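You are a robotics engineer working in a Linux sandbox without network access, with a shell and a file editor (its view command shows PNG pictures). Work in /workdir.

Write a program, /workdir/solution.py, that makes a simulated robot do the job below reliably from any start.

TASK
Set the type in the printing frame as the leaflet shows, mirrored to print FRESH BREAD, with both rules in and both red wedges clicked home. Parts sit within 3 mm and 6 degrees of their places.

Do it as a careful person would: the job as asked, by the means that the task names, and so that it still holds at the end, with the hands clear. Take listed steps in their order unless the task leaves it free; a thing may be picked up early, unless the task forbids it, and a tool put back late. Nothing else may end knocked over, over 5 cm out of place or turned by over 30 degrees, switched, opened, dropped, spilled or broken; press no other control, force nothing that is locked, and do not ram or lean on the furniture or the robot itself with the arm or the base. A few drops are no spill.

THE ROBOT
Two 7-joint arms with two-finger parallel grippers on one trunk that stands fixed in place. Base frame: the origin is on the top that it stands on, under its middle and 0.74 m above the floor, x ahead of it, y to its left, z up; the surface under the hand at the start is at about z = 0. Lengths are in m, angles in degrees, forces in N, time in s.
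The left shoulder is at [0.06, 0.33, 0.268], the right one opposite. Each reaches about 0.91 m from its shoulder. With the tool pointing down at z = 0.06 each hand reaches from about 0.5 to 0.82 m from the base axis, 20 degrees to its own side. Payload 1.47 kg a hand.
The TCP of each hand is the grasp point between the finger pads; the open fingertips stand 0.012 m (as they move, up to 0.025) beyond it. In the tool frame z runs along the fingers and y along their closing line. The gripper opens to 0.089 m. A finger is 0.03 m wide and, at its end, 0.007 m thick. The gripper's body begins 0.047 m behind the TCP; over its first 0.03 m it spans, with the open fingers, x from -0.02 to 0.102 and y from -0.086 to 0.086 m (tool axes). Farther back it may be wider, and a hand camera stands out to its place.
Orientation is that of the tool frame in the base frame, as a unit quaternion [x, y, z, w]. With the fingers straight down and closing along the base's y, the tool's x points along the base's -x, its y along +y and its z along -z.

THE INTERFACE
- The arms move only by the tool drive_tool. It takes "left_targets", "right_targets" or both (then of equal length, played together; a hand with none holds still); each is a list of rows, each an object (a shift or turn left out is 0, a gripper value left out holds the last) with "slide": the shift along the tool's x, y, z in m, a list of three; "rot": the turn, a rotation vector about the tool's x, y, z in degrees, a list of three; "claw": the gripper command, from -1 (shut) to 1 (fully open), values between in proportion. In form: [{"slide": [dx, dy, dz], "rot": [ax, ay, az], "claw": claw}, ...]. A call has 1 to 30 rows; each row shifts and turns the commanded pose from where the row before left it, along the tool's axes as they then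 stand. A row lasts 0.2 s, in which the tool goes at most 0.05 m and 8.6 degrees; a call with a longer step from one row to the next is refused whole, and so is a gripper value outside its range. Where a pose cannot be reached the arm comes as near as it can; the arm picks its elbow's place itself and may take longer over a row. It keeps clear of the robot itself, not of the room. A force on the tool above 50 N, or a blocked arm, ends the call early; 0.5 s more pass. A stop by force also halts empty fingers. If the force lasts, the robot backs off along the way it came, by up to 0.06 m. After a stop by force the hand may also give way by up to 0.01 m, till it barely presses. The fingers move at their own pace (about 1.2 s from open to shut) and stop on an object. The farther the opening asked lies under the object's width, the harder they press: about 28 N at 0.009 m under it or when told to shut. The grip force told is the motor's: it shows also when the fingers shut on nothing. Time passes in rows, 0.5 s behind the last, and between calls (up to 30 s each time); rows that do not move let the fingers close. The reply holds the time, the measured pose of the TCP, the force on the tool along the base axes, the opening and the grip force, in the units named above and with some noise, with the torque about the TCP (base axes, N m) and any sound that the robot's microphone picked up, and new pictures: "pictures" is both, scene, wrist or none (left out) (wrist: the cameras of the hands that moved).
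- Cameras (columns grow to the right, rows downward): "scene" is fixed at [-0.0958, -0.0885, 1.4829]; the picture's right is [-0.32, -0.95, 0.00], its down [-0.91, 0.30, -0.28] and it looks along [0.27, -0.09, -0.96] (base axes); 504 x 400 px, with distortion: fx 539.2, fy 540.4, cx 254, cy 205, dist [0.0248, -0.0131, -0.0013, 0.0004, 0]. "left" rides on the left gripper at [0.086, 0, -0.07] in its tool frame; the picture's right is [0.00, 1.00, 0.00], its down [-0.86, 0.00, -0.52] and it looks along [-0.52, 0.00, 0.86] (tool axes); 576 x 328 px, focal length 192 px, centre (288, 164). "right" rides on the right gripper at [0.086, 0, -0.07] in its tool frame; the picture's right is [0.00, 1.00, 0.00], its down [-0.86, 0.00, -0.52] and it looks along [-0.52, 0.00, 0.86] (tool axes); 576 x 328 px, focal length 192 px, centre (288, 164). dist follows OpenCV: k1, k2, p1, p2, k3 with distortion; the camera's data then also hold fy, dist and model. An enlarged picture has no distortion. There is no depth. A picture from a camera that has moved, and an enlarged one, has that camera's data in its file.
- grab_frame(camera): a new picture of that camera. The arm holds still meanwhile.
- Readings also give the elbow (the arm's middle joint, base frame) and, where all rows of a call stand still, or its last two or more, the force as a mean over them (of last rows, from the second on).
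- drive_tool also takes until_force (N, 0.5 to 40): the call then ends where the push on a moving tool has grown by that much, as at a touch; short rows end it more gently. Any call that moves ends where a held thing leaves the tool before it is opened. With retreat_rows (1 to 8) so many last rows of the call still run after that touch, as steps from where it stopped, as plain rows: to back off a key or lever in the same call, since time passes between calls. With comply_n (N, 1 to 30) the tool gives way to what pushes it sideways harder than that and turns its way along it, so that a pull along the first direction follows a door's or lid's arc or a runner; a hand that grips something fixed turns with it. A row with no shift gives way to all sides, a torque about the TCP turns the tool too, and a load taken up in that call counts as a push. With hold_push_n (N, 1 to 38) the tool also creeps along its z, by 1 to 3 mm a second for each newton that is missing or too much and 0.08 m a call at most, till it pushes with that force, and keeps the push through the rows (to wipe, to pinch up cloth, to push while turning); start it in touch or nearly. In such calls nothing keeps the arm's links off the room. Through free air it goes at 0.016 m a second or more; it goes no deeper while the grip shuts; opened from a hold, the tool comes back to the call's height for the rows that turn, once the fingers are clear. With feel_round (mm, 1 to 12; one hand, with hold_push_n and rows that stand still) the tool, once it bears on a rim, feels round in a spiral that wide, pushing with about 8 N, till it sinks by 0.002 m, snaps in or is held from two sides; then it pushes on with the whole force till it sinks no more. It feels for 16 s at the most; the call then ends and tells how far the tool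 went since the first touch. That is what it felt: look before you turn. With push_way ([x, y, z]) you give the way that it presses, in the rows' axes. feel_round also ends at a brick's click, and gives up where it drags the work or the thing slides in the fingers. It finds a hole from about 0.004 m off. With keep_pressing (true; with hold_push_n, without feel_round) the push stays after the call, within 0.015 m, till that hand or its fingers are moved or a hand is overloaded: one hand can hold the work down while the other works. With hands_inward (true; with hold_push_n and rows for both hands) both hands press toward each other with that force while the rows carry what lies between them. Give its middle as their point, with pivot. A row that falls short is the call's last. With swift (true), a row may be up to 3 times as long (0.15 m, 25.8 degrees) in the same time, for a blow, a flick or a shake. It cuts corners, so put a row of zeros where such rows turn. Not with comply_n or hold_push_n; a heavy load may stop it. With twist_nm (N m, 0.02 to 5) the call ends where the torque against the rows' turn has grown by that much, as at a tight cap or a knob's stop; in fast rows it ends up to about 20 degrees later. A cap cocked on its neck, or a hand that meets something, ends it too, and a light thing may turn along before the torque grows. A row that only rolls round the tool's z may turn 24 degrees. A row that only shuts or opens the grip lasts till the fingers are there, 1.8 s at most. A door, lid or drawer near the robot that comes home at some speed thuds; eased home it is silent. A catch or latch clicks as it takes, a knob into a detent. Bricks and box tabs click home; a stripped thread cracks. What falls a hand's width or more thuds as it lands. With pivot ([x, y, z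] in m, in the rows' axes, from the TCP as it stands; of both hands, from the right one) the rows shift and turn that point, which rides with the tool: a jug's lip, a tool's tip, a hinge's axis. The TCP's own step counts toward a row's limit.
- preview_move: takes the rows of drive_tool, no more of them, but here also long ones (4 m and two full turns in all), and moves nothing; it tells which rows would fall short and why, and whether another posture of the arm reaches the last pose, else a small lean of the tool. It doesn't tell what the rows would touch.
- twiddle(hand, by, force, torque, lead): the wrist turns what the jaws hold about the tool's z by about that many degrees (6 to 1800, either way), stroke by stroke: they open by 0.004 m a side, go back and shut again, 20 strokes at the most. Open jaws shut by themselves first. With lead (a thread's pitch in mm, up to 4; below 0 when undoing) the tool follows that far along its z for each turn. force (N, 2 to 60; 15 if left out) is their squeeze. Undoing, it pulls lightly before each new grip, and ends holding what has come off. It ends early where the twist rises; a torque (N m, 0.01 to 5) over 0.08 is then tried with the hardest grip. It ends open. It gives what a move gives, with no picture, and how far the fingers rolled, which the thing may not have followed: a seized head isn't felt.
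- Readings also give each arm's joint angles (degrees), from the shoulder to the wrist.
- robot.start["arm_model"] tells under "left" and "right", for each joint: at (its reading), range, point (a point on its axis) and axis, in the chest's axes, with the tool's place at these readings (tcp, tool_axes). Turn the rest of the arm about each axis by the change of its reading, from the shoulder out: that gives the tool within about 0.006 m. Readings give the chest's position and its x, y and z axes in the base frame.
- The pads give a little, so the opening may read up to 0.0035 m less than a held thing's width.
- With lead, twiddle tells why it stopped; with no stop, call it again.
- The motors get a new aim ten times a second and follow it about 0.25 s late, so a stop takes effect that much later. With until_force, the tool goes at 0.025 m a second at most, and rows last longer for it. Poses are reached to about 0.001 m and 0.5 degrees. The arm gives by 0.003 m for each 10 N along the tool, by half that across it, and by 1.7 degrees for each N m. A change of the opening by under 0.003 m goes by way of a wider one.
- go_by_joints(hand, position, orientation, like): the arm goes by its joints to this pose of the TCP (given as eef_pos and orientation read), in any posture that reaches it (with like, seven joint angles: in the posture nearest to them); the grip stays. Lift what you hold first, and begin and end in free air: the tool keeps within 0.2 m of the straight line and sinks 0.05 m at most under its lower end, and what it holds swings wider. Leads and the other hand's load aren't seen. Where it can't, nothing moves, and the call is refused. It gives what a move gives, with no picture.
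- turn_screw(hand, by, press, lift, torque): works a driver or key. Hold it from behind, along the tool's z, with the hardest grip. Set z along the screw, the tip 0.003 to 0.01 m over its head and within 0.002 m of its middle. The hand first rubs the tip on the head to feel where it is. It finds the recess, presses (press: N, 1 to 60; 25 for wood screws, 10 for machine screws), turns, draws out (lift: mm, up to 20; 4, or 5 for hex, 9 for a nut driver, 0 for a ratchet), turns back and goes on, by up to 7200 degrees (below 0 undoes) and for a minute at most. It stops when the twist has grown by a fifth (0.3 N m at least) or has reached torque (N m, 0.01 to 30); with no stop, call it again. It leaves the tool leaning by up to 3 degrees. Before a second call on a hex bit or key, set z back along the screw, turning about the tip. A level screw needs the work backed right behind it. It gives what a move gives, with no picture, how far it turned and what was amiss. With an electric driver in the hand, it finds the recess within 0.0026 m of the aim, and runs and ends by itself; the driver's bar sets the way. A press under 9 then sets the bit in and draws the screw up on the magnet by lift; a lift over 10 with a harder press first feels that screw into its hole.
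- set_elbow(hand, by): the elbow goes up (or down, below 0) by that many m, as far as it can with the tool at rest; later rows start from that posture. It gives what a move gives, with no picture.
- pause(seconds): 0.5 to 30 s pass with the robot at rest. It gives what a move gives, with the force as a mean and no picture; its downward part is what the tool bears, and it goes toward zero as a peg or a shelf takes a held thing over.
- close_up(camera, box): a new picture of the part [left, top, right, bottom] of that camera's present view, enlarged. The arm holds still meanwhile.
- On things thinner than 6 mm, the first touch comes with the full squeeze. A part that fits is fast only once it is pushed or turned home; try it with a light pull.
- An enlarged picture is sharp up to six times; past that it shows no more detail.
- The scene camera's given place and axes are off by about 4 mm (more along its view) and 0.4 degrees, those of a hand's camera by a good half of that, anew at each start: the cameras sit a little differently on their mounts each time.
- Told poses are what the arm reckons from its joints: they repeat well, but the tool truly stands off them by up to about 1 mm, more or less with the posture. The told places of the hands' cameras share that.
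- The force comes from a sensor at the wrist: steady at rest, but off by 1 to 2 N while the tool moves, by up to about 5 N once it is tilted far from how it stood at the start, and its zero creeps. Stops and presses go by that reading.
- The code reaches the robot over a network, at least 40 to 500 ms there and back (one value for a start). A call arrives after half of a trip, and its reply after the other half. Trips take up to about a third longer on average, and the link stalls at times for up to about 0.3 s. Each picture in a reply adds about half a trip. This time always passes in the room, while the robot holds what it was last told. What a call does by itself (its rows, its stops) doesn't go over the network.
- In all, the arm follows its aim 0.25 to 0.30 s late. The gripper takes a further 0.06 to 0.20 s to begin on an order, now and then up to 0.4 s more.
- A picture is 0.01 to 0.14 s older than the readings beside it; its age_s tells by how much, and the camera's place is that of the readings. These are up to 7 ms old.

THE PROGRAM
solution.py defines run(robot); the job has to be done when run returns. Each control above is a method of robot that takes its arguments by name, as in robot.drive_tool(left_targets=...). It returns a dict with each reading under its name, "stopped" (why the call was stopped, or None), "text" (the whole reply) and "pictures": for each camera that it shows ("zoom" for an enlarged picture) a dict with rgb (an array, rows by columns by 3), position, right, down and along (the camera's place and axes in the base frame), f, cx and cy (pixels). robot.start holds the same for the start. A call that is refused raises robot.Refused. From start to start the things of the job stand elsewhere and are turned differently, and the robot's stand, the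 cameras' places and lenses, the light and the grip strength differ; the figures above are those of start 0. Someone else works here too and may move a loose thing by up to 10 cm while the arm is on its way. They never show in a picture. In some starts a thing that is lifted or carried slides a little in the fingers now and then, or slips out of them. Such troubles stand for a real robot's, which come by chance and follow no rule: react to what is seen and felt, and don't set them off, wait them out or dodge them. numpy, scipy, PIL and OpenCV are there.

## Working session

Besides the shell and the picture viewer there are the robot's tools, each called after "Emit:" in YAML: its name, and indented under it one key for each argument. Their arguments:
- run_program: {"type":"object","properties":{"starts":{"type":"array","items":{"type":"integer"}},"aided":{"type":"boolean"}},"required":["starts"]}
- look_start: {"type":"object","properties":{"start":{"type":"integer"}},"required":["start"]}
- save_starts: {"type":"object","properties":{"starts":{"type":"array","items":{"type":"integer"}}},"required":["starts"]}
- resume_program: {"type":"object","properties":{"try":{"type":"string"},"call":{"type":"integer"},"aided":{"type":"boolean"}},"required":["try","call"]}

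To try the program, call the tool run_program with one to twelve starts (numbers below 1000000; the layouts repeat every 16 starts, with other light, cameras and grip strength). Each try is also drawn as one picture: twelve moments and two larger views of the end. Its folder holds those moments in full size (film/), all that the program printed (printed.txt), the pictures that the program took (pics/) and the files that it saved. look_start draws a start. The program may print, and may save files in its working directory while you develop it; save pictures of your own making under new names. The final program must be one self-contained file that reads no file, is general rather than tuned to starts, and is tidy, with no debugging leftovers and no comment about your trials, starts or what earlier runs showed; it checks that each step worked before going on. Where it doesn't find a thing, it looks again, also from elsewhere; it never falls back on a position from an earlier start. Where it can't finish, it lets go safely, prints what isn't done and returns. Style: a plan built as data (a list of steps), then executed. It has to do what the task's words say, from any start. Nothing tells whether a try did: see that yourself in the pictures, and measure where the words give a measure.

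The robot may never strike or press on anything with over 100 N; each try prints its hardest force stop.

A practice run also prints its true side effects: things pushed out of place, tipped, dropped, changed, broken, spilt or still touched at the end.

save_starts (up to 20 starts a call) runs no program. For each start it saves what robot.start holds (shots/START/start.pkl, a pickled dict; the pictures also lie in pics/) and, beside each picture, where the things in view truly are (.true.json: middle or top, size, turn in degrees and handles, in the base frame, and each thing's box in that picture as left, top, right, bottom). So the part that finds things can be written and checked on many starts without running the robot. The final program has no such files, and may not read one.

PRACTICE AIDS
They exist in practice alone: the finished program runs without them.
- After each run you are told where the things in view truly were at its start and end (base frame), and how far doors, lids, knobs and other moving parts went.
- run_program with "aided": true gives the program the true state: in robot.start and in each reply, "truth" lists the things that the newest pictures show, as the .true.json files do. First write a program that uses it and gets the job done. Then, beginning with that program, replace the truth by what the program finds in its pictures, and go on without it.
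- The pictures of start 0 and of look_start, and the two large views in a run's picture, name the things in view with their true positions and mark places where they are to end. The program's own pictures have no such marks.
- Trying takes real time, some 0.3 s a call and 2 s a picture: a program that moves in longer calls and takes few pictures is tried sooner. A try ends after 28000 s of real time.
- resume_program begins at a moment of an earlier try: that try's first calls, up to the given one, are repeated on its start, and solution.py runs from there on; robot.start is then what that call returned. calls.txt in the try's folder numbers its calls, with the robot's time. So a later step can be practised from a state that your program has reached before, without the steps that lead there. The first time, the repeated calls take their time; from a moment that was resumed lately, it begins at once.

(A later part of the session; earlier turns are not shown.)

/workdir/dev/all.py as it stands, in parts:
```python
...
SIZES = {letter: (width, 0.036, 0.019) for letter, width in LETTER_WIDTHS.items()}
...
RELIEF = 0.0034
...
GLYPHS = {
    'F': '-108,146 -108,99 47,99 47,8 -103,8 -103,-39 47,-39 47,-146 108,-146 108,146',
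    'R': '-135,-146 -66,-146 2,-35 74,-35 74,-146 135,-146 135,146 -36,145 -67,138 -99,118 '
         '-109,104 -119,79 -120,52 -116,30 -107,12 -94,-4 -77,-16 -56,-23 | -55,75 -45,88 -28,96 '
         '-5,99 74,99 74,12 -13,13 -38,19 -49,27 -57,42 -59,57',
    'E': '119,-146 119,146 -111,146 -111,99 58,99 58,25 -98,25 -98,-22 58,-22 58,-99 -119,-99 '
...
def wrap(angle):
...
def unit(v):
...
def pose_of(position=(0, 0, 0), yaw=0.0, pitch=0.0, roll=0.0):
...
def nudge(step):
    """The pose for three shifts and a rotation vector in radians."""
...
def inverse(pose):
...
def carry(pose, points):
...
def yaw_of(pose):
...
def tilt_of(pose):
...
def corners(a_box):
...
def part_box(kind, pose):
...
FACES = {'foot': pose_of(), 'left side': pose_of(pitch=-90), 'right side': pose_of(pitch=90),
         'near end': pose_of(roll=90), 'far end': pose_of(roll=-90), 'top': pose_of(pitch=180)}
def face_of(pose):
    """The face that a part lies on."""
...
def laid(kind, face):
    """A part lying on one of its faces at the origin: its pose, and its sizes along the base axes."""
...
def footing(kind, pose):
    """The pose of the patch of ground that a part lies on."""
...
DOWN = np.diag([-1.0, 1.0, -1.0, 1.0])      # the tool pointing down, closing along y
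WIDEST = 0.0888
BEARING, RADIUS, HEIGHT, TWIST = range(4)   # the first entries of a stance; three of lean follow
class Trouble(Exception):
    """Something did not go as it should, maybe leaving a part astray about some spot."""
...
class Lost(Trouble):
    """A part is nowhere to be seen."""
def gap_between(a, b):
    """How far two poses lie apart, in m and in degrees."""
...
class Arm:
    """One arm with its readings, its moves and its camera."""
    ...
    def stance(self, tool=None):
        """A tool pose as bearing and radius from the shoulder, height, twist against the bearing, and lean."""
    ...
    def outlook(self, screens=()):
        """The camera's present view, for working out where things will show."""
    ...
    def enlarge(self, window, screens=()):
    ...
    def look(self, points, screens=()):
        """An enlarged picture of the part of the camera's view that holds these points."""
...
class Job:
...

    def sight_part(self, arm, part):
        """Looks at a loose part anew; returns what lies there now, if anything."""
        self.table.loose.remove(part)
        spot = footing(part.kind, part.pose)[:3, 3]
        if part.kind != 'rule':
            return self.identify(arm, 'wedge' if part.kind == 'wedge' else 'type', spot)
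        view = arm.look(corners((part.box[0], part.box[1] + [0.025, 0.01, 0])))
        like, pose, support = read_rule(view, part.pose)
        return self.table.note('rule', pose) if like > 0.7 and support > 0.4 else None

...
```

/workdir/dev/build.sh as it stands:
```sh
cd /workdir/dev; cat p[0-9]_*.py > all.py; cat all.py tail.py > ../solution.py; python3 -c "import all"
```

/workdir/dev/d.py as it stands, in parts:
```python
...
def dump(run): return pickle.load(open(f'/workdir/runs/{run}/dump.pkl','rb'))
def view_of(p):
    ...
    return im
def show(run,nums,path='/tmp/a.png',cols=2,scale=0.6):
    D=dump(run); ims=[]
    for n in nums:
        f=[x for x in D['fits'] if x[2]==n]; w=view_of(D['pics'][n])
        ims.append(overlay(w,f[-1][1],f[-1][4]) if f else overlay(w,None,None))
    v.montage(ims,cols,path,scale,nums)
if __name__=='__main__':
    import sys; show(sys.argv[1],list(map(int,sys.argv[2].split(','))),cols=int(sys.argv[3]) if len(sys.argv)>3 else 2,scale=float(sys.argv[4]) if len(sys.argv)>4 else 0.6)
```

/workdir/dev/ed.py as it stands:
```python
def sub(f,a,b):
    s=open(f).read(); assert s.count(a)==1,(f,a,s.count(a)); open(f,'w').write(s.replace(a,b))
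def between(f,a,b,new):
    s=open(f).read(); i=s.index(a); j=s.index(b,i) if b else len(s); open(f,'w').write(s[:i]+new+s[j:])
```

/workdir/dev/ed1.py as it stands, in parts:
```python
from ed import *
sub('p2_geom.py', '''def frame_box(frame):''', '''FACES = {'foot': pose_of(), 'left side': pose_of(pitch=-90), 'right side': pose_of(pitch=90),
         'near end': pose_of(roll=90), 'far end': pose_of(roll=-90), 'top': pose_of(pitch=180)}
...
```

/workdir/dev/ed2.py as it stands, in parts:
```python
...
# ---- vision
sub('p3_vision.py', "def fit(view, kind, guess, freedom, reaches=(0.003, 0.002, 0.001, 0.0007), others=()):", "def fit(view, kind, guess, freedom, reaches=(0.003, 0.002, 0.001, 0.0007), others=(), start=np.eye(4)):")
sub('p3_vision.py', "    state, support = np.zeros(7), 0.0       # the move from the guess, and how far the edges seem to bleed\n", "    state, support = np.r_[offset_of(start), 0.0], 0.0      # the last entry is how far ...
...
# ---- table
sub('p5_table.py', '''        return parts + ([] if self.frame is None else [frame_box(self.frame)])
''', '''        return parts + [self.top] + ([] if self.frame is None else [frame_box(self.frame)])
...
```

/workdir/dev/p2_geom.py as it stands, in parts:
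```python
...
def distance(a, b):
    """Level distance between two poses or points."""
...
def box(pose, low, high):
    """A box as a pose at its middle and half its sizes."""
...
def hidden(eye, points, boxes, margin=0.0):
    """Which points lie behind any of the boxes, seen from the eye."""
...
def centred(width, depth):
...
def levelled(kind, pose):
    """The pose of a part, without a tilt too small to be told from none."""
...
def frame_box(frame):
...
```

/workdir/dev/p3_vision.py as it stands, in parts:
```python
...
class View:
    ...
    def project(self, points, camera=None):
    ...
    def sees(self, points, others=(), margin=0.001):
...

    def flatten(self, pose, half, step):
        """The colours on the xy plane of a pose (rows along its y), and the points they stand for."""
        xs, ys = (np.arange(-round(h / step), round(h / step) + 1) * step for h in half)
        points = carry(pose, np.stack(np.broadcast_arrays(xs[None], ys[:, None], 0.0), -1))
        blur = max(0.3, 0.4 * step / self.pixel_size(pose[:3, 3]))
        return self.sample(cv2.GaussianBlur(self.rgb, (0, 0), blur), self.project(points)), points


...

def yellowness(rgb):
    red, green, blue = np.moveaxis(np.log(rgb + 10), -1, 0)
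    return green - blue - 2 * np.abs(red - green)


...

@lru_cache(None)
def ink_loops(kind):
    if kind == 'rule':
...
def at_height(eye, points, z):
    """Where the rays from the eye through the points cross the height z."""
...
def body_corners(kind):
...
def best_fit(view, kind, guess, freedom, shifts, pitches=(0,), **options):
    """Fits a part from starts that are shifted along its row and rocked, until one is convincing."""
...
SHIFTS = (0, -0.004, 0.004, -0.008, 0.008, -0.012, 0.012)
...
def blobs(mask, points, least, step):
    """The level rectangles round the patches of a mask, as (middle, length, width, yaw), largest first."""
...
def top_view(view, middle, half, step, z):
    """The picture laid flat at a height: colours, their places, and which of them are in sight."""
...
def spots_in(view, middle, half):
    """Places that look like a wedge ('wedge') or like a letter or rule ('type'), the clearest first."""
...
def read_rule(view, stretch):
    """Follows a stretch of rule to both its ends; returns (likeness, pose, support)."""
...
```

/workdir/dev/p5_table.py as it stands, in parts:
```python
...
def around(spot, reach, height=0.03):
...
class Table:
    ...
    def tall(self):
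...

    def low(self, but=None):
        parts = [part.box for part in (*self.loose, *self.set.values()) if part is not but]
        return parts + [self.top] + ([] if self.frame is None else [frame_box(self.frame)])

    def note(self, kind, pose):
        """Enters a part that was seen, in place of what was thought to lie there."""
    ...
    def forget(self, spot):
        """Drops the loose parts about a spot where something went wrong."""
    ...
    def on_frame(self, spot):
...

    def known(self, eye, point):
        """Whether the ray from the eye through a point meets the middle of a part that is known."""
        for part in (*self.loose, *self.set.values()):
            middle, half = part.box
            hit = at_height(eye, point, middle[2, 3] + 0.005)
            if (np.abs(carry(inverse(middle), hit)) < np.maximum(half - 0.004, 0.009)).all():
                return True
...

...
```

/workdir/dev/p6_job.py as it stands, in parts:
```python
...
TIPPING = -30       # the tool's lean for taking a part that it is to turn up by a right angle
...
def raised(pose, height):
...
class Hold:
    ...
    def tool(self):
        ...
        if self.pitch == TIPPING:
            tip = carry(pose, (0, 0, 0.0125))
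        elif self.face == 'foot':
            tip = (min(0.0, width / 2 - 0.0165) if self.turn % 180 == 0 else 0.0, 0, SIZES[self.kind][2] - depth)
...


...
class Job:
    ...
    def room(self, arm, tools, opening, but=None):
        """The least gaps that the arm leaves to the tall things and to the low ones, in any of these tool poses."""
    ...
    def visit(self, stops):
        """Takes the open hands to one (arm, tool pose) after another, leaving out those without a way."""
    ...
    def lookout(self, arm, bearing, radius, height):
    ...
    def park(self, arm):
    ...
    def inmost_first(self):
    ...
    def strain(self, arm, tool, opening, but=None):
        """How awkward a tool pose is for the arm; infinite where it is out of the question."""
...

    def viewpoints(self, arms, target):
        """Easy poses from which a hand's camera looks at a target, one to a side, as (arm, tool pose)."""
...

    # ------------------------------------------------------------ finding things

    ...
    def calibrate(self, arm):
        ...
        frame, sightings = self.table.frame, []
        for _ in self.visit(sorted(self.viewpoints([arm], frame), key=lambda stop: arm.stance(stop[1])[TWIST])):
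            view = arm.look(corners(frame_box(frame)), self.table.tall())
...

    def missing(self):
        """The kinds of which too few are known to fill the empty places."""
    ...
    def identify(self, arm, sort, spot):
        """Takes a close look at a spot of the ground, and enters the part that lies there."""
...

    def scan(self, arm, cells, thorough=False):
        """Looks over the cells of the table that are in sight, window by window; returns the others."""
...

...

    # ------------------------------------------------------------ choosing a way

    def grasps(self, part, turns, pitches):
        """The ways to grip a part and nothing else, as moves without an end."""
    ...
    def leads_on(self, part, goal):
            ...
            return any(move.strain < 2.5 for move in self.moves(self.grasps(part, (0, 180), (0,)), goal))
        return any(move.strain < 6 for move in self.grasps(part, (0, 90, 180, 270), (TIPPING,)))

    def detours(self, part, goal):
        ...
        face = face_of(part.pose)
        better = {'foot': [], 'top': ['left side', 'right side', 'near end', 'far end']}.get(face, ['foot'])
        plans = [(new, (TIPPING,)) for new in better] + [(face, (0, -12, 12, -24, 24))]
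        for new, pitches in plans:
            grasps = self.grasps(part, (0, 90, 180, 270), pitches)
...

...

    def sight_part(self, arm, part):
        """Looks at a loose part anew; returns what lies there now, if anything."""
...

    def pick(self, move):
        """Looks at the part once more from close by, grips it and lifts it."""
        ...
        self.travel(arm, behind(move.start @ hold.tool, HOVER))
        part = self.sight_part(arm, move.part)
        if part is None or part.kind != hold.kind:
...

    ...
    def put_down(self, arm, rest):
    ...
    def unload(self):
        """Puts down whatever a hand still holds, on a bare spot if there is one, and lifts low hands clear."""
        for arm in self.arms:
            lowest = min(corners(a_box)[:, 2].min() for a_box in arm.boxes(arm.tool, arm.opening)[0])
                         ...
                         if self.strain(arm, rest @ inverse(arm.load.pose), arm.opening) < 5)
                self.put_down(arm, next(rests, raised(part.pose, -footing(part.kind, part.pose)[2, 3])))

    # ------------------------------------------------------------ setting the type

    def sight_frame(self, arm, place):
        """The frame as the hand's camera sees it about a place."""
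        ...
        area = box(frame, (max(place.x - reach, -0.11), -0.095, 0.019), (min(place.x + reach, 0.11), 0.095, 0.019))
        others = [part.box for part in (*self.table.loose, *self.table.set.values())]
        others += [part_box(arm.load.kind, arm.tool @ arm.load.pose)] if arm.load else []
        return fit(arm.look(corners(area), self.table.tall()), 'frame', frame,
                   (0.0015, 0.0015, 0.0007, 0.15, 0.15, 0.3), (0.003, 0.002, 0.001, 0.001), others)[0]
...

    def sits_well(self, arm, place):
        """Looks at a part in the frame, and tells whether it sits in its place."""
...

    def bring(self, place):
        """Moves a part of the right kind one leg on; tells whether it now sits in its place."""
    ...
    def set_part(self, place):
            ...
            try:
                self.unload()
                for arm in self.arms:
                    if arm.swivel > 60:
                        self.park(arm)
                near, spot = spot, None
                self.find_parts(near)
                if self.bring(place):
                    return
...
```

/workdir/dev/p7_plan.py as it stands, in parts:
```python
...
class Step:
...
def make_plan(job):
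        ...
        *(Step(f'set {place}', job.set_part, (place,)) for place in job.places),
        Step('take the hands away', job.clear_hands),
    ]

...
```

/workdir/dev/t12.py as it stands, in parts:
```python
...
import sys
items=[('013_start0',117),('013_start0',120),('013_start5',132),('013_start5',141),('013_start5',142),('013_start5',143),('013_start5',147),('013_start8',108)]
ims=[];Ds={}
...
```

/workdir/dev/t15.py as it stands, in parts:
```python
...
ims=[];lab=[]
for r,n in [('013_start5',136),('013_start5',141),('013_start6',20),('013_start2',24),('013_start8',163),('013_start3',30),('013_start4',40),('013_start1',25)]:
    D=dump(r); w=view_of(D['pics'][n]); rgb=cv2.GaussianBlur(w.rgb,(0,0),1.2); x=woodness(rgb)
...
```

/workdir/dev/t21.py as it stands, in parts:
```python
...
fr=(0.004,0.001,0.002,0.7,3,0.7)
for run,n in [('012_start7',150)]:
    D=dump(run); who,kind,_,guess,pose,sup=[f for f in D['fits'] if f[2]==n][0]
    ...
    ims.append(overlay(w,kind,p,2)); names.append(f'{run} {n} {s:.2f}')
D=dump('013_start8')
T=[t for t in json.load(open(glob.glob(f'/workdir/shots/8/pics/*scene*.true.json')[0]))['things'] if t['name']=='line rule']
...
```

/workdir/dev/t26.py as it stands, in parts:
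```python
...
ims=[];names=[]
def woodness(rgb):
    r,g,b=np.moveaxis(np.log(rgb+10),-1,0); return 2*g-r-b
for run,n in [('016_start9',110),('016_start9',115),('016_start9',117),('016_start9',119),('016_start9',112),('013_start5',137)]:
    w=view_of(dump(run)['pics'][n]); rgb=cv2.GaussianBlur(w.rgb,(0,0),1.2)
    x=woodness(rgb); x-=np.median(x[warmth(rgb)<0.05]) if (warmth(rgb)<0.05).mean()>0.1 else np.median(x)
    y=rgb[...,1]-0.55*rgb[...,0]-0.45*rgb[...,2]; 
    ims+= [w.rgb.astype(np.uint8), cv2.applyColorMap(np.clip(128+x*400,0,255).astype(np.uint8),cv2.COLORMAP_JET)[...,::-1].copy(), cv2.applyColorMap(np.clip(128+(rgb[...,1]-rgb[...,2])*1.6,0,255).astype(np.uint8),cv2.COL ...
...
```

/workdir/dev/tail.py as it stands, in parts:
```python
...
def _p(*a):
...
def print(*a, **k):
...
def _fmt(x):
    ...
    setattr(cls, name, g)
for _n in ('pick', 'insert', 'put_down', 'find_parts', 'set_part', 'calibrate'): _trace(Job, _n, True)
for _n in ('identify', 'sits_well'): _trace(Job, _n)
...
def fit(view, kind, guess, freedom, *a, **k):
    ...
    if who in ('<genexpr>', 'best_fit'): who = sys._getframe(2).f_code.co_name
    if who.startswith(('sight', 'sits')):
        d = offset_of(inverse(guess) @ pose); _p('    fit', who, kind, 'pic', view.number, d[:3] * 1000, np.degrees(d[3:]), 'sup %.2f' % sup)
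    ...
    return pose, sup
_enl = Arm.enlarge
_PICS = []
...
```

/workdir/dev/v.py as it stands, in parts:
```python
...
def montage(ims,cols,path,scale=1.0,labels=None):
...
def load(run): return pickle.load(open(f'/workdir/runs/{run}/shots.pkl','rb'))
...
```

```bash
cd /workdir/dev; python3 - <<'E'
from ed import *
sub('p3_vision.py','''    def flatten(self, pose, half, step):
        """The colours on the xy plane of a pose (rows along its y), and the points they stand for."""
''','''    def flatten(self, pose, half, step, image=None):
        """The colours on the xy plane of a pose (rows along its y), and the points they stand for."""
        image = self.rgb if image is None else image
''')
sub('p3_vision.py','cv2.GaussianBlur(self.rgb, (0, 0), blur)','cv2.GaussianBlur(image, (0, 0), blur)')
sub('p3_vision.py','''def yellowness(rgb):''','''def woodness(rgb):
    red, green, blue = np.moveaxis(np.log(rgb + 10), -1, 0)
    return 2 * green - red - blue


def yellowness(rgb):''')
E
cat > fallen.py <<'E'


# ---------------------------------------------------------------- parts that have fallen over


def contrast(view, middle, half, step):
    """A top view with wood as 1, ink and red as -1 and the background as 0; its places, and which are in sight."""
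    rgb, points, seen = top_view(view, middle, half, step, middle[2])
    level = np.median(woodness(rgb)[seen]) if seen.any() else 0.0
    shade = np.clip((woodness(view.rgb) - level) / 0.22, -1, 1).astype(np.float32)
    return view.flatten(pose_of(middle), half, step, shade)[0] * seen, points, seen


def sketch(kind, pose, eye, middle, shape, step):
    """How a part would show in such a top view."""
    def outline(points):
        flat = (at_height(eye, carry(pose, points), middle[2]) - middle)[:, :2] / step
        return np.round((flat + (np.array(shape[::-1]) - 1) / 2) * 64).astype(np.int32) + 24

    height = SIZES[kind][2]
    layers = [([cv2.convexHull(outline(body_corners(kind)))], 0 if kind == 'wedge' else 200)]
    if kind != 'wedge':
        layers += [([outline(np.c_[loop, np.full(len(loop), height + z)]) for loop in ink_loops(kind)], 0)
                   for z in np.linspace(0.0005, RELIEF, 5)]
    image = np.full(np.multiply(shape, 4), 100, np.uint8)
    for loops, value in layers if carry(inverse(pose), eye)[2] > height else layers[::-1]:
        cv2.fillPoly(image, loops, value, shift=4)
    return cv2.resize(image, shape[::-1], interpolation=cv2.INTER_AREA).astype(np.float32) / 100 - 1


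def surroundings(image, step):
    """Where a sketch shows something, and a margin about it."""
    return cv2.dilate((image != 0).astype(np.uint8), np.ones((int(0.012 / step) | 1,) * 2, np.uint8))


def fit_sketch(views, kind, guess, height=0.004, rocking=1.0):
    """Moves a part from its guess until its sketches agree with the pictures; returns (likeness, pose)."""
    step, middle, targets = 0.0008, part_box(kind, guess)[0][:3, 3], []
    spread = np.r_[0.01, 0.01, height, np.radians([rocking, rocking, 30])]

    def pose_at(state):
        return pose_of(middle) @ nudge(state * spread) @ pose_of(-middle) @ guess

    def standard(image, mask):
        values = cv2.GaussianBlur(image, (0, 0), 1.2)[mask]
        return unit(values - values.mean())

    def misses(state):
        return np.concatenate([state / 22] + [
            standard(sketch(kind, pose_at(state), eye, middle, mask.shape, step), mask) - target
            for eye, mask, target in targets])

    for view in views:
        tips = at_height(view.eye, corners(part_box(kind, guess)), middle[2]) - middle
        shade, _, seen = contrast(view, middle, np.abs(tips[:, :2]).max(0) + 0.012, step)
        mask = (surroundings(sketch(kind, guess, view.eye, middle, shade.shape, step), step) > 0) & seen
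        if mask.sum() > 400:
            targets.append((view.eye, mask, standard(shade, mask)))
    if not targets:
        return 0.0, guess
    state = np.zeros(6)
    probes = np.diag(np.r_[0.0005, 0.0005, 0.001, np.radians([0.06 / max(SIZES[kind])] * 3)] / spread)
    for _ in range(7):
        slopes = np.column_stack([(misses(state + d) - misses(state - d)) / (2 * d.sum()) for d in probes])
        state = state - np.linalg.lstsq(slopes, misses(state), rcond=None)[0]
    return 1 - (misses(state) ** 2).sum() / (2 * len(targets)), pose_at(state)


def match_fallen(views, kind, spot, face):
    """The likeliest poses of a part that lies on some face near a spot of the ground, as (score, pose)."""
    lying, size = laid(kind, face)
    step, half, reach, turn = (0.002, 0.1, 0.07, 3) if kind == 'rule' else (0.0015, 0.043, 0.03, 10)
    middle, shape, matches = spot + [0, 0, size[2] / 2], (int(2 * half / step) | 1,) * 2, []
    shades = [contrast(view, middle, (half + reach,) * 2, step)[0] for view in views]
    for yaw in range(0, 360, turn):
        images = [sketch(kind, pose_of(spot, yaw) @ lying, view.eye, middle, shape, step) for view in views]
        scores = sum(np.nan_to_num(cv2.matchTemplate(shade, image, cv2.TM_CCOEFF, mask=surroundings(image, step)))
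                     / np.linalg.norm(image) for shade, image in zip(shades, images))
        _, score, _, place = cv2.minMaxLoc(scores)
        shift = (np.array(place) - (np.array(scores.shape) - 1) / 2) * step
        matches.append((score, yaw, pose_of(spot + np.r_[shift, 0], yaw) @ lying))
    return [(score, pose) for score, yaw, pose in matches
            if score == max(other for other, turned, _ in matches if abs(wrap(turned - yaw)) < 50)]


def read_fallen(views, kind, spot):
    """A part near a spot of the ground, on whichever face it lies and maybe leaning, as (likeness, pose)."""
    faces = {'rule': ('foot', 'near end'), 'wedge': ('foot', 'left side', 'near end', 'top')}.get(kind, FACES)
    matches = sorted((match for face in faces for match in match_fallen(views, kind, spot, face)), key=lambda m: -m[0])
    flat = sorted((fit_sketch(views, kind, pose) for _, pose in matches[:10]), key=lambda result: -result[0])
    leaning = max((fit_sketch(views, kind, pose, rocking=20) for _, pose in flat[:6]), key=lambda result: result[0])
    DEBUG[:] = flat + [leaning]
    return leaning if leaning[0] > flat[0][0] + 0.03 else flat[0]
E
sh build.sh
cat > t27.py <<'E'
from d import *
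import time
DEBUG=[]
exec(open('fallen.py').read())
def report(w,kind,spot,true=None,tag=''):
    t=time.time(); s,p=read_fallen(w,kind,spot); best={}
    for sc,q in DEBUG[:-1]:
        k=face_of(q)+'%+d'%(round(yaw_of(footing(kind,q))/90)%4*90); best[k]=max(best.get(k,-9),sc)
    L=DEBUG[-1]
    g=footing(kind,p)
    err='' if true is None else 'err %.1f %.0f'%(1000*np.linalg.norm(part_box(kind,p)[0][:3,3]-part_box(kind,true)[0][:3,3]),gap_between(p,true)[1])
    print(tag,kind,'%.3f'%s,face_of(p),'z%.1f t%.1f'%(g[2,3]*1000,tilt_of(g)),err,'|',' '.join('%s %.3f'%x for x in sorted(best.items(),key=lambda x:-x[1])[:4]),'| lean %.3f %s %.0f'%(L[0],face_of(L[1]),tilt_of(footing(kind,L[1]))),'%.1fs'%(time.time()-t))
    return p
if __name__=='__main__':
    T=pickle.load(open('../runs/016_start9/true.pkl','rb')); D=dump('016_start9')
    V=lambda *n:[view_of(D['pics'][i]) for i in n]
    for k,p,a,b in T:
        for ns in ((a,),(a+1,),(a+3,),(a+4,),(a+1,a+3),(a+1,a+3,a+5)):
            report(V(*ns),k,np.r_[footing(k,p)[:2,3]+[0.006,-0.004],0.002],p,ns)
    report(V(99),'wedge',np.array([0.451,-0.008,0.002]),None,'upright 99')
    report(V(100),'wedge',np.array([0.331,-0.545,0.002]),None,'upright 100')
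    report(V(107),'E',np.array([0.154,-0.218,0.002]),None,'upright 107')
    report(V(114),'B',np.array([0.376,-0.286,0.002]),None,'upright 114')
    D=dump('013_start5')
    for n in ((138,),(141,),(138,141),(137,140)): report(V(*n),'wedge',np.array([0.265,0.087,0.002]),None,n)
    for n in (143,146,149): report(V(n),'wedge',np.array([0.32,0.12,0.002]),None,n)
    for n in ((137,),(140,),(137,140)): report(V(*n),'rule',np.array([0.22,0.115,0.002]),None,n)
E
python3 t27.py 2>&1 | cut -c1-200
```

```text
(101,) wedge 0.985 left side z10.3 t0.3 err 10.7 1 | left side+270 0.985 left side+90 0.984 top+90 0.967 top+270 0.967 | lean 0.995 left side 6 0.9s
(102,) wedge 0.998 left side z4.4 t0.1 err 4.4 0 | left side+270 0.998 left side+90 0.996 top+90 0.981 top+270 0.981 | lean 0.998 left side 6 0.8s
(104,) wedge 0.996 left side z2.8 t0.2 err 3.1 0 | left side+270 0.996 left side+90 0.989 foot+90 0.984 foot+270 0.984 | lean 0.998 left side 4 0.8s
(105,) wedge 0.997 left side z2.0 t0.1 err 3.8 0 | left side+270 0.997 foot+90 0.978 foot+270 0.978 left side+90 0.967 | lean 0.997 left side 0 1.0s
(102, 104) wedge 0.995 left side z1.9 t0.8 err 2.3 1 | left side+270 0.995 left side+90 0.990 foot+90 0.973 foot+270 0.973 | lean 0.997 left side 5 1.5s
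(102, 104, 106) wedge 0.994 left side z1.4 t0.7 err 1.9 1 | left side+270 0.994 left side+90 0.989 foot+90 0.976 foot+270 0.976 | lean 0.996 left side 5 2.4s
(108,) E 0.906 far end z-6.5 t1.4 err 7.6 2 | far end+0 0.906 near end+180 0.901 left side+270 0.848 right side+90 0.848 | lean 0.935 far end 13 1.2s
(109,) E 0.942 far end z-0.4 t1.6 err 1.3 2 | far end+0 0.942 near end+180 0.939 left side+270 0.892 right side+90 0.882 | lean 0.969 far end 12 1.2s
(111,) E 0.983 far end z0.6 t0.5 err 0.6 1 | far end+0 0.983 near end+180 0.968 left side+270 0.787 right side+90 0.737 | lean 0.985 far end 1 1.3s
(112,) E 0.872 near end z-2.6 t1.0 err 8.4 180 | near end+180 0.872 far end+0 0.864 right side+90 0.851 left side+270 0.847 | lean 0.878 near end 8 1.5s
(109, 111) E 0.960 far end z-0.6 t1.5 err 1.1 2 | far end+0 0.960 near end+180 0.948 left side+270 0.832 right side+90 0.777 | lean 0.962 far end 4 2.5s
(109, 111, 113) E 0.959 far end z-0.1 t1.5 err 0.6 2 | far end+0 0.959 near end+180 0.948 left side+270 0.854 right side+90 0.810 | lean 0.960 far end 5 3.6s
(115,) B 0.965 near end z9.5 t0.2 err 6.4 1 | near end+0 0.965 far end+180 0.958 right side+270 0.945 left side+90 0.944 | lean 0.971 near end 3 1.6s
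(116,) B 0.974 near end z9.3 t0.1 err 6.5 1 | near end+0 0.974 far end+180 0.970 right side+270 0.962 left side+90 0.960 | lean 0.977 near end 0 1.6s
(118,) B 0.974 near end z3.8 t0.5 err 0.6 1 | near end+0 0.974 far end+180 0.969 top+90 0.934 top+270 0.934 | lean 0.975 near end 2 1.6s
(119,) B 0.894 near end z4.0 t0.5 err 0.5 1 | near end+0 0.894 far end+180 0.894 right side+0 0.787 right side+180 0.680 | lean 0.890 near end 3 2.1s
(116, 118) B 0.966 near end z3.9 t1.0 err 0.7 1 | near end+0 0.966 far end+180 0.960 right side+270 0.899 left side+90 0.893 | lean 0.968 near end 3 3.2s
(116, 118, 120) B 0.967 near end z3.8 t2.0 err 0.8 2 | near end+0 0.967 far end+180 0.961 right side+270 0.918 left side+90 0.915 | lean 0.970 near end 3 4.7s
upright 99 wedge 0.976 foot z1.7 t0.3  | foot+0 0.976 foot+180 0.976 left side+180 0.962 left side+0 0.952 | lean 0.980 foot 1 1.3s
upright 100 wedge 0.988 top z1.4 t0.3  | top+180 0.988 top+0 0.988 foot+180 0.985 foot+0 0.985 | lean 0.989 top 12 1.0s
upright 107 E 0.967 foot z1.9 t0.8  | foot+180 0.967 foot+0 0.914 right side+90 0.501 top+270 0.493 | lean 0.968 foot 1 1.9s
upright 114 B 0.922 foot z2.9 t0.7  | foot+0 0.922 foot+180 0.898 foot+270 0.754 left side+270 0.617 | lean 0.931 foot 1 2.1s
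(138,) wedge 0.994 left side z4.6 t0.5  | left side+90 0.994 left side+270 0.993 foot+90 0.972 foot+270 0.972 | lean 0.996 left side 3 0.7s
(141,) wedge 0.996 left side z2.9 t0.1  | left side+90 0.996 left side+270 0.995 top+90 0.980 top+270 0.980 | lean 0.997 left side 5 0.8s
(138, 141) wedge 0.991 left side z-0.1 t0.4  | left side+90 0.991 left side+270 0.990 top+90 0.965 top+270 0.965 | lean 0.991 left side 2 1.5s
(137, 140) wedge 0.987 left side z6.7 t1.8  | left side+90 0.987 left side+270 0.987 top+90 0.945 top+270 0.945 | lean 0.995 left side 6 1.4s
143 wedge 0.998 left side z2.4 t0.1  | left side+180 0.998 left side+0 0.997 top+0 0.988 top+180 0.988 | lean 0.998 left side 2 0.8s
146 wedge 0.997 left side z1.8 t0.1  | left side+180 0.997 left side+0 0.997 top+0 0.990 top+180 0.990 | lean 0.998 left side 5 0.8s
149 wedge 0.998 left side z1.8 t0.2  | left side+180 0.998 left side+0 0.996 top+0 0.990 top+180 0.990 | lean 0.998 left side 4 0.8s
(137,) rule 0.983 near end z-3.1 t0.3  | near end+180 0.983 near end+0 0.846 foot+180 0.714 foot+0 0.714 | lean 0.981 near end 6 1.8s
(140,) rule 0.987 near end z-3.2 t0.4  | near end+180 0.987 near end+0 0.848 foot+180 0.720 foot+0 0.720 | lean 0.974 near end 13 2.0s
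(137, 140) rule 0.986 near end z-3.7 t0.3  | near end+180 0.986 near end+0 0.833 foot+180 0.752 foot+0 0.752 | lean 0.986 near end 7 3.7s
```

```bash
cd /workdir/dev; cat > t28.py <<'E'
from d import *
DEBUG=[]
exec(open('fallen.py').read())
ims=[]
for run in ['013_start0','013_start1','013_start2','013_start3','013_start4','013_start5','013_start6','013_start8','012_start7']:
    D=dump(run); ns=[i for i,p in enumerate(D['pics']) if p['who'][0]=='scan']
    for n in ns[1:6:3]:
        w=view_of(D['pics'][n]); c=w.eye+w.camera[:3,2]*(0.015-w.eye[2])/w.camera[2,2]
        s,pts,seen=contrast(w,c,(0.2,0.2),0.002)
        rgb,_=w.flatten(pose_of(c),(0.2,0.2),0.002)
        ims.append(np.hstack([rgb*seen[...,None],np.repeat((s[...,None]*127+128),3,2)]).astype(np.uint8))
v.montage(ims,4,'/tmp/a.png',1.0,list(range(len(ims))))
E
python3 t28.py
```

```text
(no output)
```

View /tmp/a.png

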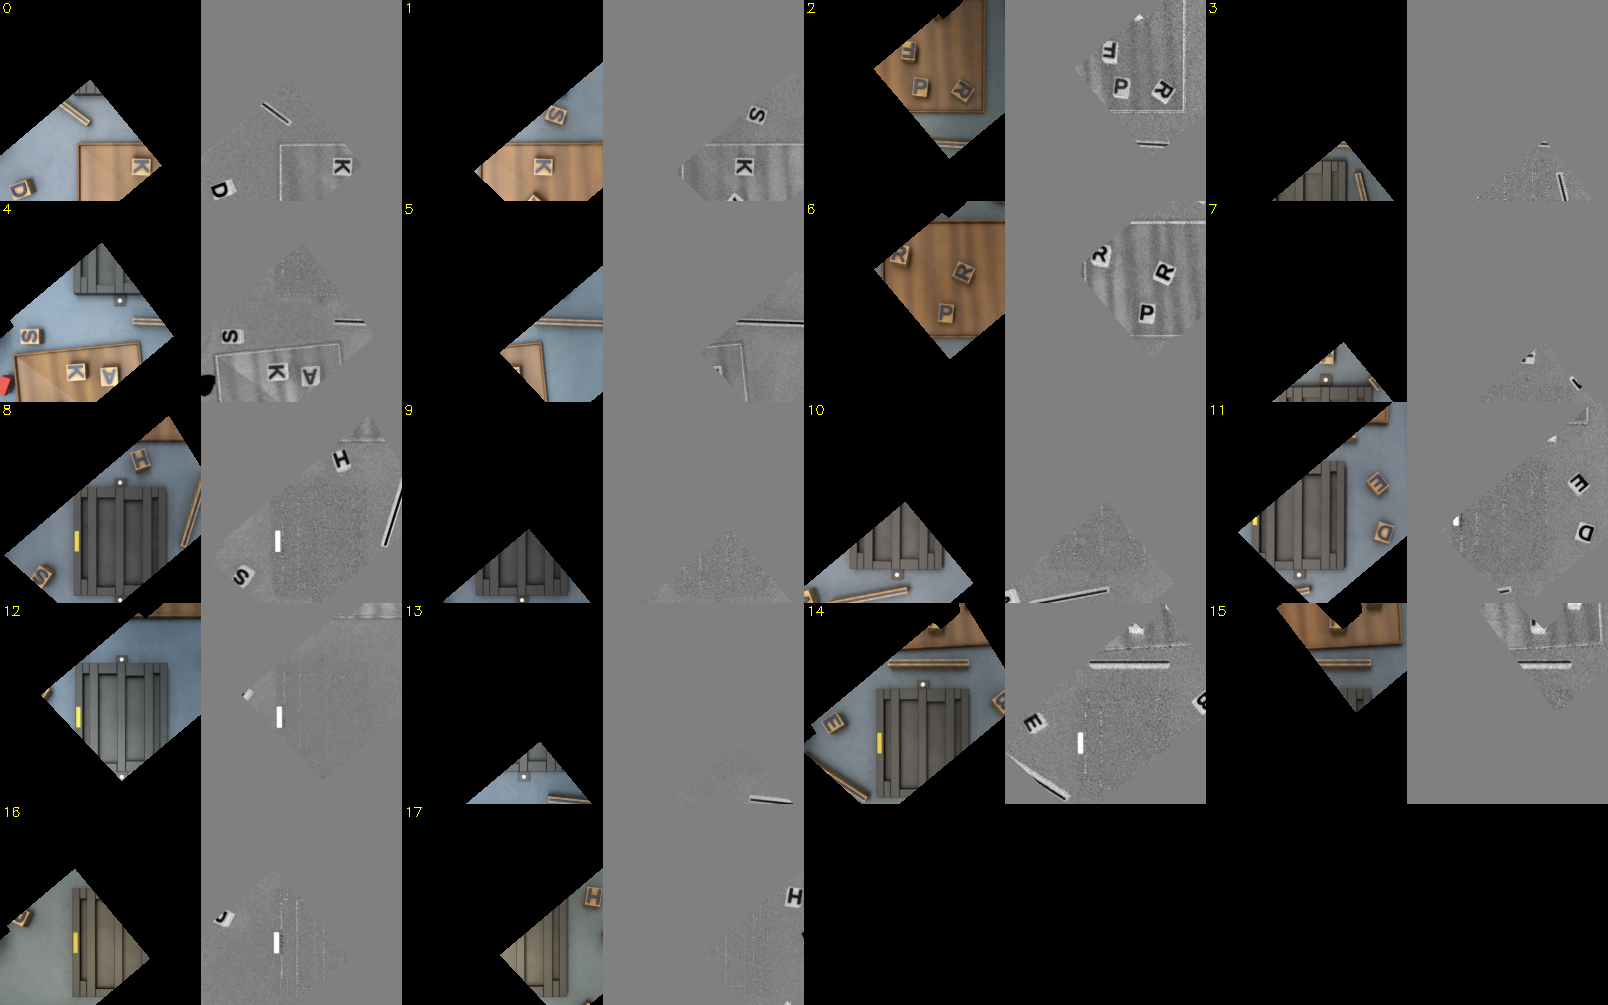

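```bash
cd /workdir/dev; mkdir -p old2; cp p?_*.py tail.py old2/; python3 - <<'E'
from ed import *
s=open('fallen.py').read().replace("    DEBUG[:] = flat + [leaning]\n","")
s=s.replace('''def sketch(kind, pose''','''def lumps_in(view, middle, half, known):
    """Patches of bare wood outside the known boxes, which may be letters or rules that have fallen over."""
    step = 0.002
    shade, points, seen = contrast(view, np.r_[middle, 0.015], np.add(half, 0.03), step)
    covered = hidden(view.eye, at_height(view.eye, points.reshape(-1, 3), 0.0), known, 0.002).reshape(seen.shape)
    wood = ((cv2.blur(shade, (3, 3)) > 0.35) & ~covered).astype(np.uint8)
    solid = cv2.morphologyEx(wood, cv2.MORPH_OPEN, np.ones((7, 7), np.uint8))
    return [('type', np.r_[blob[0], 0.015]) for blob in blobs(solid, points, 3e-4, step)]


def sketch(kind, pose''')
open('p3_vision.py','a').write(s)

sub('p2_geom.py','''@lru_cache(None)
def laid(kind, face):''','''def better_faces(kind, face):
    """The faces a quarter turn nearer to upright. A rule, too long to hold by its ends, has to stand on one."""
    if face == 'top' or (kind == 'rule' and face.endswith('end')):
        return ['left side', 'right side'] + ([] if kind == 'rule' else ['near end', 'far end'])
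    return [] if face == 'foot' else ['foot']


@lru_cache(None)
def laid(kind, face):''')

sub('p5_table.py','''    def low(self, but=None):
        parts = [part.box for part in (*self.loose, *self.set.values()) if part is not but]
        return parts + [self.top] + ([] if self.frame is None else [frame_box(self.frame)])
''','''    def parts(self, but=None):
        return [part.box for part in (*self.loose, *self.set.values()) if part is not but]

    def low(self, but=None):
        return self.parts(but) + [self.top] + ([] if self.frame is None else [frame_box(self.frame)])
''')
sub('p5_table.py','''    def known(self, eye, point):''','''    def ground_under(self, eye, point):
        """The spot of the ground under something that shows at a point of a top view."""
        ground = 0.014 if self.on_frame(point) else 0.002
        return at_height(eye, point, ground + point[2] - 0.002) - [0, 0, point[2] - 0.002]

    def known(self, eye, point):''')
sub('p5_table.py','''        for part in (*self.loose, *self.set.values()):
            middle, half = part.box
            hit''','''        for middle, half in self.parts():
            hit''')

f='p6_job.py'
sub(f,'''            tip = carry(pose, (0, 0, 0.0125))
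''','''            tip = np.maximum(carry(pose, (0, 0, 0.0125)), (-1, -1, max(0.008, height - 0.03)))
''')
between(f,'    def viewpoints(self','    # ------------------------------------------------------------ finding things','''    def viewpoints(self, arms, target, pitches=(0, 20), heights=(0.22, 0.26, 0.32)):
        """Easy poses from which a hand's camera looks at a target, one to a side, as (arm, tool pose)."""
        stops = []
        for turn in (0, 90, 180, 270):
            options = []
            for arm, pitch, height in product(arms, pitches, heights):
                tool = pose_of(yaw=yaw_of(target) + turn) @ DOWN @ pose_of(pitch=pitch)
                camera = tool @ arm.camera
                ray = camera[:3, 2] - 0.12 * camera[:3, 1]
                tool[:3, 3] = target[:3, 3] + ray * (height / ray[2]) - camera[:3, 3]
                if self.room(arm, [tool], WIDEST).min() > 0.02:
                    options.append((self.strain(arm, tool, WIDEST) + 10 * height, arm, tool))
            stops += sorted(options, key=lambda option: option[0])[:1]
        return [(arm, tool) for cost, arm, tool in sorted(stops, key=lambda stop: stop[0]) if cost < np.inf]

    def circle(self, stops):
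        """Visits viewpoints in the order that takes least turning."""
        return self.visit(sorted(stops, key=lambda stop: (stop[0].side, stop[0].stance(stop[1])[TWIST])))

''')
sub(f,"self.visit(sorted(self.viewpoints([arm], frame), key=lambda stop: arm.stance(stop[1])[TWIST])):","self.circle(self.viewpoints([arm], frame)):")
between(f,'    def scan(self','    # ------------------------------------------------------------ choosing a way','''    def examine(self, sort, spot):
        """Looks from all sides at something that may have fallen over, and enters it if it is a missing part."""
        kinds = [kind for kind in self.missing() if (kind == 'wedge') == (sort == 'wedge')]
        stops = self.viewpoints(self.arms, pose_of(spot), (-12, 0, 20), (0.16, 0.2, 0.26)) if kinds else []
        area = around(spot, 0.12 if 'rule' in kinds else 0.05)
        views = [arm.look(area, self.table.tall()) for arm in self.circle(stops)]
        if views:
            like, pose, kind = max(((*read_fallen(views, kind, spot), kind) for kind in kinds), key=lambda r: r[0])
            if like > 0.75:
                self.table.note(kind, pose)

    def scan(self, arm, cells, wary=False):
        """Looks over the cells of the table that are in sight, window by window; returns the others.

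        When wary, it takes in all of them and reckons with parts that have fallen over.
        """
        table, view = self.table, arm.outlook(self.table.tall())
        patches = cells[:, None] + np.c_[centred(0.056, 0.056), np.zeros(4)]
        pixels = view.project(patches)
        usable = (view.sees(patches.reshape(-1, 3)).reshape(-1, 4).all(1)
                  & (np.linalg.norm(cells[:, :2] - view.eye[:2], axis=1) < 1.1 * view.eye[2]))
        span = arm.size * np.clip(0.14 / view.eye[2], 1 / 3, 1)
        lows = np.array(list(product(np.linspace(0, 1, 13), repeat=2))) * (arm.size - span)
        within = usable & ((pixels.min(1) > lows[:, None]) & (pixels.max(1) < lows[:, None] + span)).all(2)
        unseen, suspects = np.ones(len(cells), bool), []
        while (wary or self.missing()) and (within & unseen).sum(1).max() >= min(6, 1 + unseen.sum() // 60):
            best = (within & unseen).sum(1).argmax()
            view = arm.enlarge(np.r_[lows[best], lows[best] + span], table.tall())
            table.views.append(view)
            low, high = cells[within[best], :2].min(0), cells[within[best], :2].max(0)
            area = (low + high) / 2, (high - low) / 2 + 0.02
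            for sort, point in islice((spot for spot in spots_in(view, *area) if not table.known(view.eye, spot[1])), 8):
                if wary and sort == 'wedge':
                    suspects.append((sort, point))
                else:
                    self.identify(arm, sort, table.ground_under(view.eye, point))
            suspects += lumps_in(view, *area, table.parts()) if wary else []
            unseen &= ~within[best]
        for sort, point in islice((spot for spot in suspects if not table.known(view.eye, spot[1])), 4):
            self.examine(sort, table.ground_under(view.eye, point))
        return cells[unseen]

    def find_parts(self, near=None):
        """Looks from one place after another until no part is missing, first about the spot near."""
        grid = np.array(list(product(np.arange(0, 0.7, 0.025), np.arange(-0.85, 0.86, 0.025), [0.022])))
        reach = np.min([np.linalg.norm(grid[:, :2] - arm.shoulder, axis=1) for arm in self.arms], 0)
        grid = grid[(reach > 0.09) & (reach < 0.62)]
        if near is not None:
            self.table.forget(near)
            for arm in self.visit(self.viewpoints(self.arms, pose_of((*near[:2], 0)))):
                self.scan(arm, grid[np.linalg.norm(grid[:, :2] - near[:2], axis=1) < 0.14], wary=True)
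                if not self.missing():
                    return
        for aside in (0, 10):
            cells = grid
            stops = [(arm, self.lookout(arm, bearing + aside, radius, height))
                     for group in LOOKOUTS for arm in self.inmost_first() for bearing, radius, height in group]
            for arm in self.visit(stop for stop in stops if self.missing()
                                  and any(distance(cell, stop[1]) < 0.3 for cell in cells)):
                cells = self.scan(arm, cells, wary=aside > 0 or near is not None)
        if self.missing():
            raise Lost('not found: ' + ', '.join(self.missing()))

''')
sub(f,'''        return any(move.strain < 6 for move in self.grasps(part, (0, 90, 180, 270), (TIPPING,)))
''','''        return any(move.strain < 6 and (FACES[face] @ move.hold.tool)[2, 2] < -0.4
                   for move in self.grasps(part, (0, 90, 180, 270), (TIPPING,))
                   for face in better_faces(part.kind, move.hold.face))
''')
sub(f,'''        better = {'foot': [], 'top': ['left side', 'right side', 'near end', 'far end']}.get(face, ['foot'])
        plans = [(new, (TIPPING,)) for new in better] + [(face, (0, -12, 12, -24, 24))]
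''','''        plans = [(new, (TIPPING,)) for new in better_faces(part.kind, face)] + [(face, (0, -12, 12, -24, 24))]
''')
between(f,'    def sight_part(self','    def pick(self','''    def sight_part(self, arm, part, hold):
        """Looks at a loose part anew; returns what lies there now, if anything."""
        self.table.loose.remove(part)
        middle, half = part.box
        if tilt_of(levelled(part.kind, part.pose)) > 8 or (part.kind == 'wedge' and hold.pitch == TIPPING):
            like, pose = fit_sketch([arm.look(corners((middle, half + 0.015)))], part.kind, part.pose, height=0.0005)
            return self.table.note(part.kind, pose) if like > 0.75 else None
        if part.kind != 'rule':
            return self.identify(arm, 'wedge' if part.kind == 'wedge' else 'type', part.pose[:3, 3])
        like, pose, support = read_rule(arm.look(corners((middle, half + [0.025, 0.01, 0]))), part.pose)
        return self.table.note('rule', pose) if like > 0.7 and support > 0.4 else None

''')
sub(f,"self.sight_part(arm, move.part)","self.sight_part(arm, move.part, hold)")
sub(f,'''        """Puts down whatever a hand still holds, on a bare spot if there is one, and lifts low hands clear."""
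''','''        """Lifts low hands clear and puts down what one still holds, on a bare spot if it can; returns where."""
''')
sub(f,'''                self.put_down(arm, next(rests, raised(part.pose, -footing(part.kind, part.pose)[2, 3])))
''','''                rest = next(rests, raised(part.pose, -footing(part.kind, part.pose)[2, 3]))
                self.put_down(arm, rest)
                return rest[:3, 3]
        return None
''')
sub(f,'''        others = [part.box for part in (*self.table.loose, *self.table.set.values())]
        others += [part_box(arm.load.kind, arm.tool @ arm.load.pose)] if arm.load else []
''','''        others = self.table.parts() + ([part_box(arm.load.kind, arm.tool @ arm.load.pose)] if arm.load else [])
''')
between(f,'    def sits_well(self','    def bring(self','''    def shows_seated(self, view, frame, place):
        """Whether a picture shows the part of a place sitting in it."""
        part, seat = self.table.set[place], place.pose(frame)
        part.pose, support = best_fit(view, part.kind, part.pose, (0.003, 0.002, 0.002, 2, 2, 3), SHIFTS,
                                      others=self.table.parts(part) + [frame_box(frame)])
        if part.kind not in GLYPHS and gap_between(seat, part.pose)[1] > 90:
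            seat = seat @ pose_of(yaw=180)
        off = carry(inverse(seat), part.box[0][:3, 3]) - [0, 0, part.box[1][2] + 0.0008]
        return support > 0.4 and (np.abs(off) < [0.0024, 0.0022, 0.0024]).all() and gap_between(seat, part.pose)[1] < 4

    def sits_well(self, arm, place):
        """Takes a close look at a part in the frame, and tells whether it sits in its place."""
        frame, (middle, half) = self.sight_frame(arm, place), self.table.set[place].box
        return self.shows_seated(arm.look(corners((middle, half + 0.008))), frame, place)

''')
sub(f,'''                self.unload()
                for arm in self.arms:
                    if arm.swivel > 60:
                        self.park(arm)
                near, spot = spot, None
                self.find_parts(near)
''','''                rest = self.unload()
                for arm in self.arms:
                    if arm.swivel > 60:
                        self.park(arm)
                near, spot = spot if rest is None else rest, None
                self.find_parts(near)
''')
open(f,'a').write('''
    def proofread(self):
        """Looks over the whole frame once more, and closer and from elsewhere at whatever seems amiss."""
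        doubtful = self.places
        for arm in self.visit(self.viewpoints(self.arms, self.table.frame)):
            frame, view = self.sight_frame(arm), arm.look(corners(frame_box(self.table.frame)))
            doubtful = [place for place in doubtful
                        if not (self.shows_seated(view, frame, place) or self.sits_well(arm, place))]
            if not doubtful:
                return
        raise Trouble('out of place: ' + ', '.join(map(str, doubtful)))
''')
between(f,'    def sight_frame(self','        others = self.table.parts() +','''    def sight_frame(self, arm, place=None):
        """The frame as the hand's camera sees it, as a whole or about a place."""
        frame = self.table.frame
        x, reach = (place.x, max(0.07, SIZES[place.kind][0] / 2 + 0.03)) if place else (0.0, 0.11)
        area = box(frame, (max(x - reach, -0.11), -0.095, 0.019), (min(x + reach, 0.11), 0.095, 0.019))
''')
sub('p7_plan.py','''        Step('take the hands away', job.clear_hands),
''','''        Step('check the whole frame', job.proofread),
        Step('take the hands away', job.clear_hands),
''')
sub('tail.py',"'set_part', 'calibrate')","'set_part', 'calibrate', 'examine', 'proofread')")
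sub('tail.py',"if who.startswith(('sight', 'sits')):","if who.startswith(('sight', 'shows')):")
sub('tail.py',"_enl = Arm.enlarge","""_fs = fit_sketch
def fit_sketch(views, kind, guess, *a, **k):
    s, p = _fs(views, kind, guess, *a, **k)
    if s > 0.7 or 'height' in k: _p('    sketch', kind, [v.number for v in views], k, '%.3f' % s, face_of(p), _fmt(footing(kind, p)))
    return s, p
_enl = Arm.enlarge""")
E
sh build.sh; awk 'length>120{print FILENAME": "FNR}' p?_*.py | grep -v glyph; cat e8.py; ls ../runs
```

```text
p6_job.py: 266

def run(robot):
    import pickle
    np.set_printoptions(precision=2, suppress=True, linewidth=220, legacy='1.25')
    out = open('log.txt', 'w')
    P = lambda *a: print(*a, file=out, flush=True)
    P(list(robot.start.keys()))
    first = pickle.load(open('/workdir/shots/1/start.pkl', 'rb'))
    real = robot.start
    robot.start = first
    job = Job(robot)
    reply = robot.pause(seconds=0.5)
    for a in job.arms: a.note(reply)
    D = pickle.load(open('/workdir/runs/013_start1/dump.pkl', 'rb'))
    job.table.frame, job.table.leaflet = D['frame'], D['leaflet']
    job.table.loose = [Part(k, p) for k, p in D['loose']]
    arm = job.arms[0]
    P(reply['left_joint angles'], reply['left_elbow'], arm.stance())
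    pv = robot.preview_move
    def pv2(**k):
        r = pv(**k); P('   prev', len(k['left_targets']), r['text'][:330]); return r
    robot.preview_move = pv2
    part = job.table.lying('E')[0]
    def attempt():
        for s, a, hold, pose in sorted(job.grasps(part, (0, 90, 180, 270), (0, -12, 12, -24, 24)), key=lambda g: g[0])[:2]:
            P(s, a.side, hold, a.stance(pose @ hold.tool))
            P(job.route(arm, behind(pose @ hold.tool, HOVER), [pose @ hold.tool]) is not None)
    attempt()
    job.park(arm); P('parked', arm.reply['left_joint angles'], arm.reply['left_elbow'])
    attempt()
    out.close()
002_start1
003_start3
004_start3
005_start7
006_start7
007_start0
007_start1
007_start13
007_start15
007_start2
007_start4
007_start7
007_start9
008_start3
008_start7
009_start3
010_start7
011_start3
011_start4
011_start7
011_start9
012_start7
013_start0
013_start1
013_start2
013_start3
013_start4
013_start5
013_start6
013_start8
014_start1
015_start1
016_start9
```

```bash
cd /workdir/dev; python3 - <<'E'
from ed import *
f='p6_job.py'
sub(f,"def sight_part(self, arm, part, hold):","def sight_part(self, arm, part):")
sub(f," or (part.kind == 'wedge' and hold.pitch == TIPPING):",":")
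sub(f,"self.sight_part(arm, move.part, hold)","self.sight_part(arm, move.part)")
sub(f,'''            for sort, point in islice((spot for spot in spots_in(view, *area) if not table.known(view.eye, spot[1])), 8):
''','''            fresh = (spot for spot in spots_in(view, *area) if not table.known(view.eye, spot[1]))
            for sort, point in islice(fresh, 8):
''')
E
sh build.sh; python3 -m pyflakes all.py 2>&1 | head
```

```text
python3.13: No module named pyflakes
```

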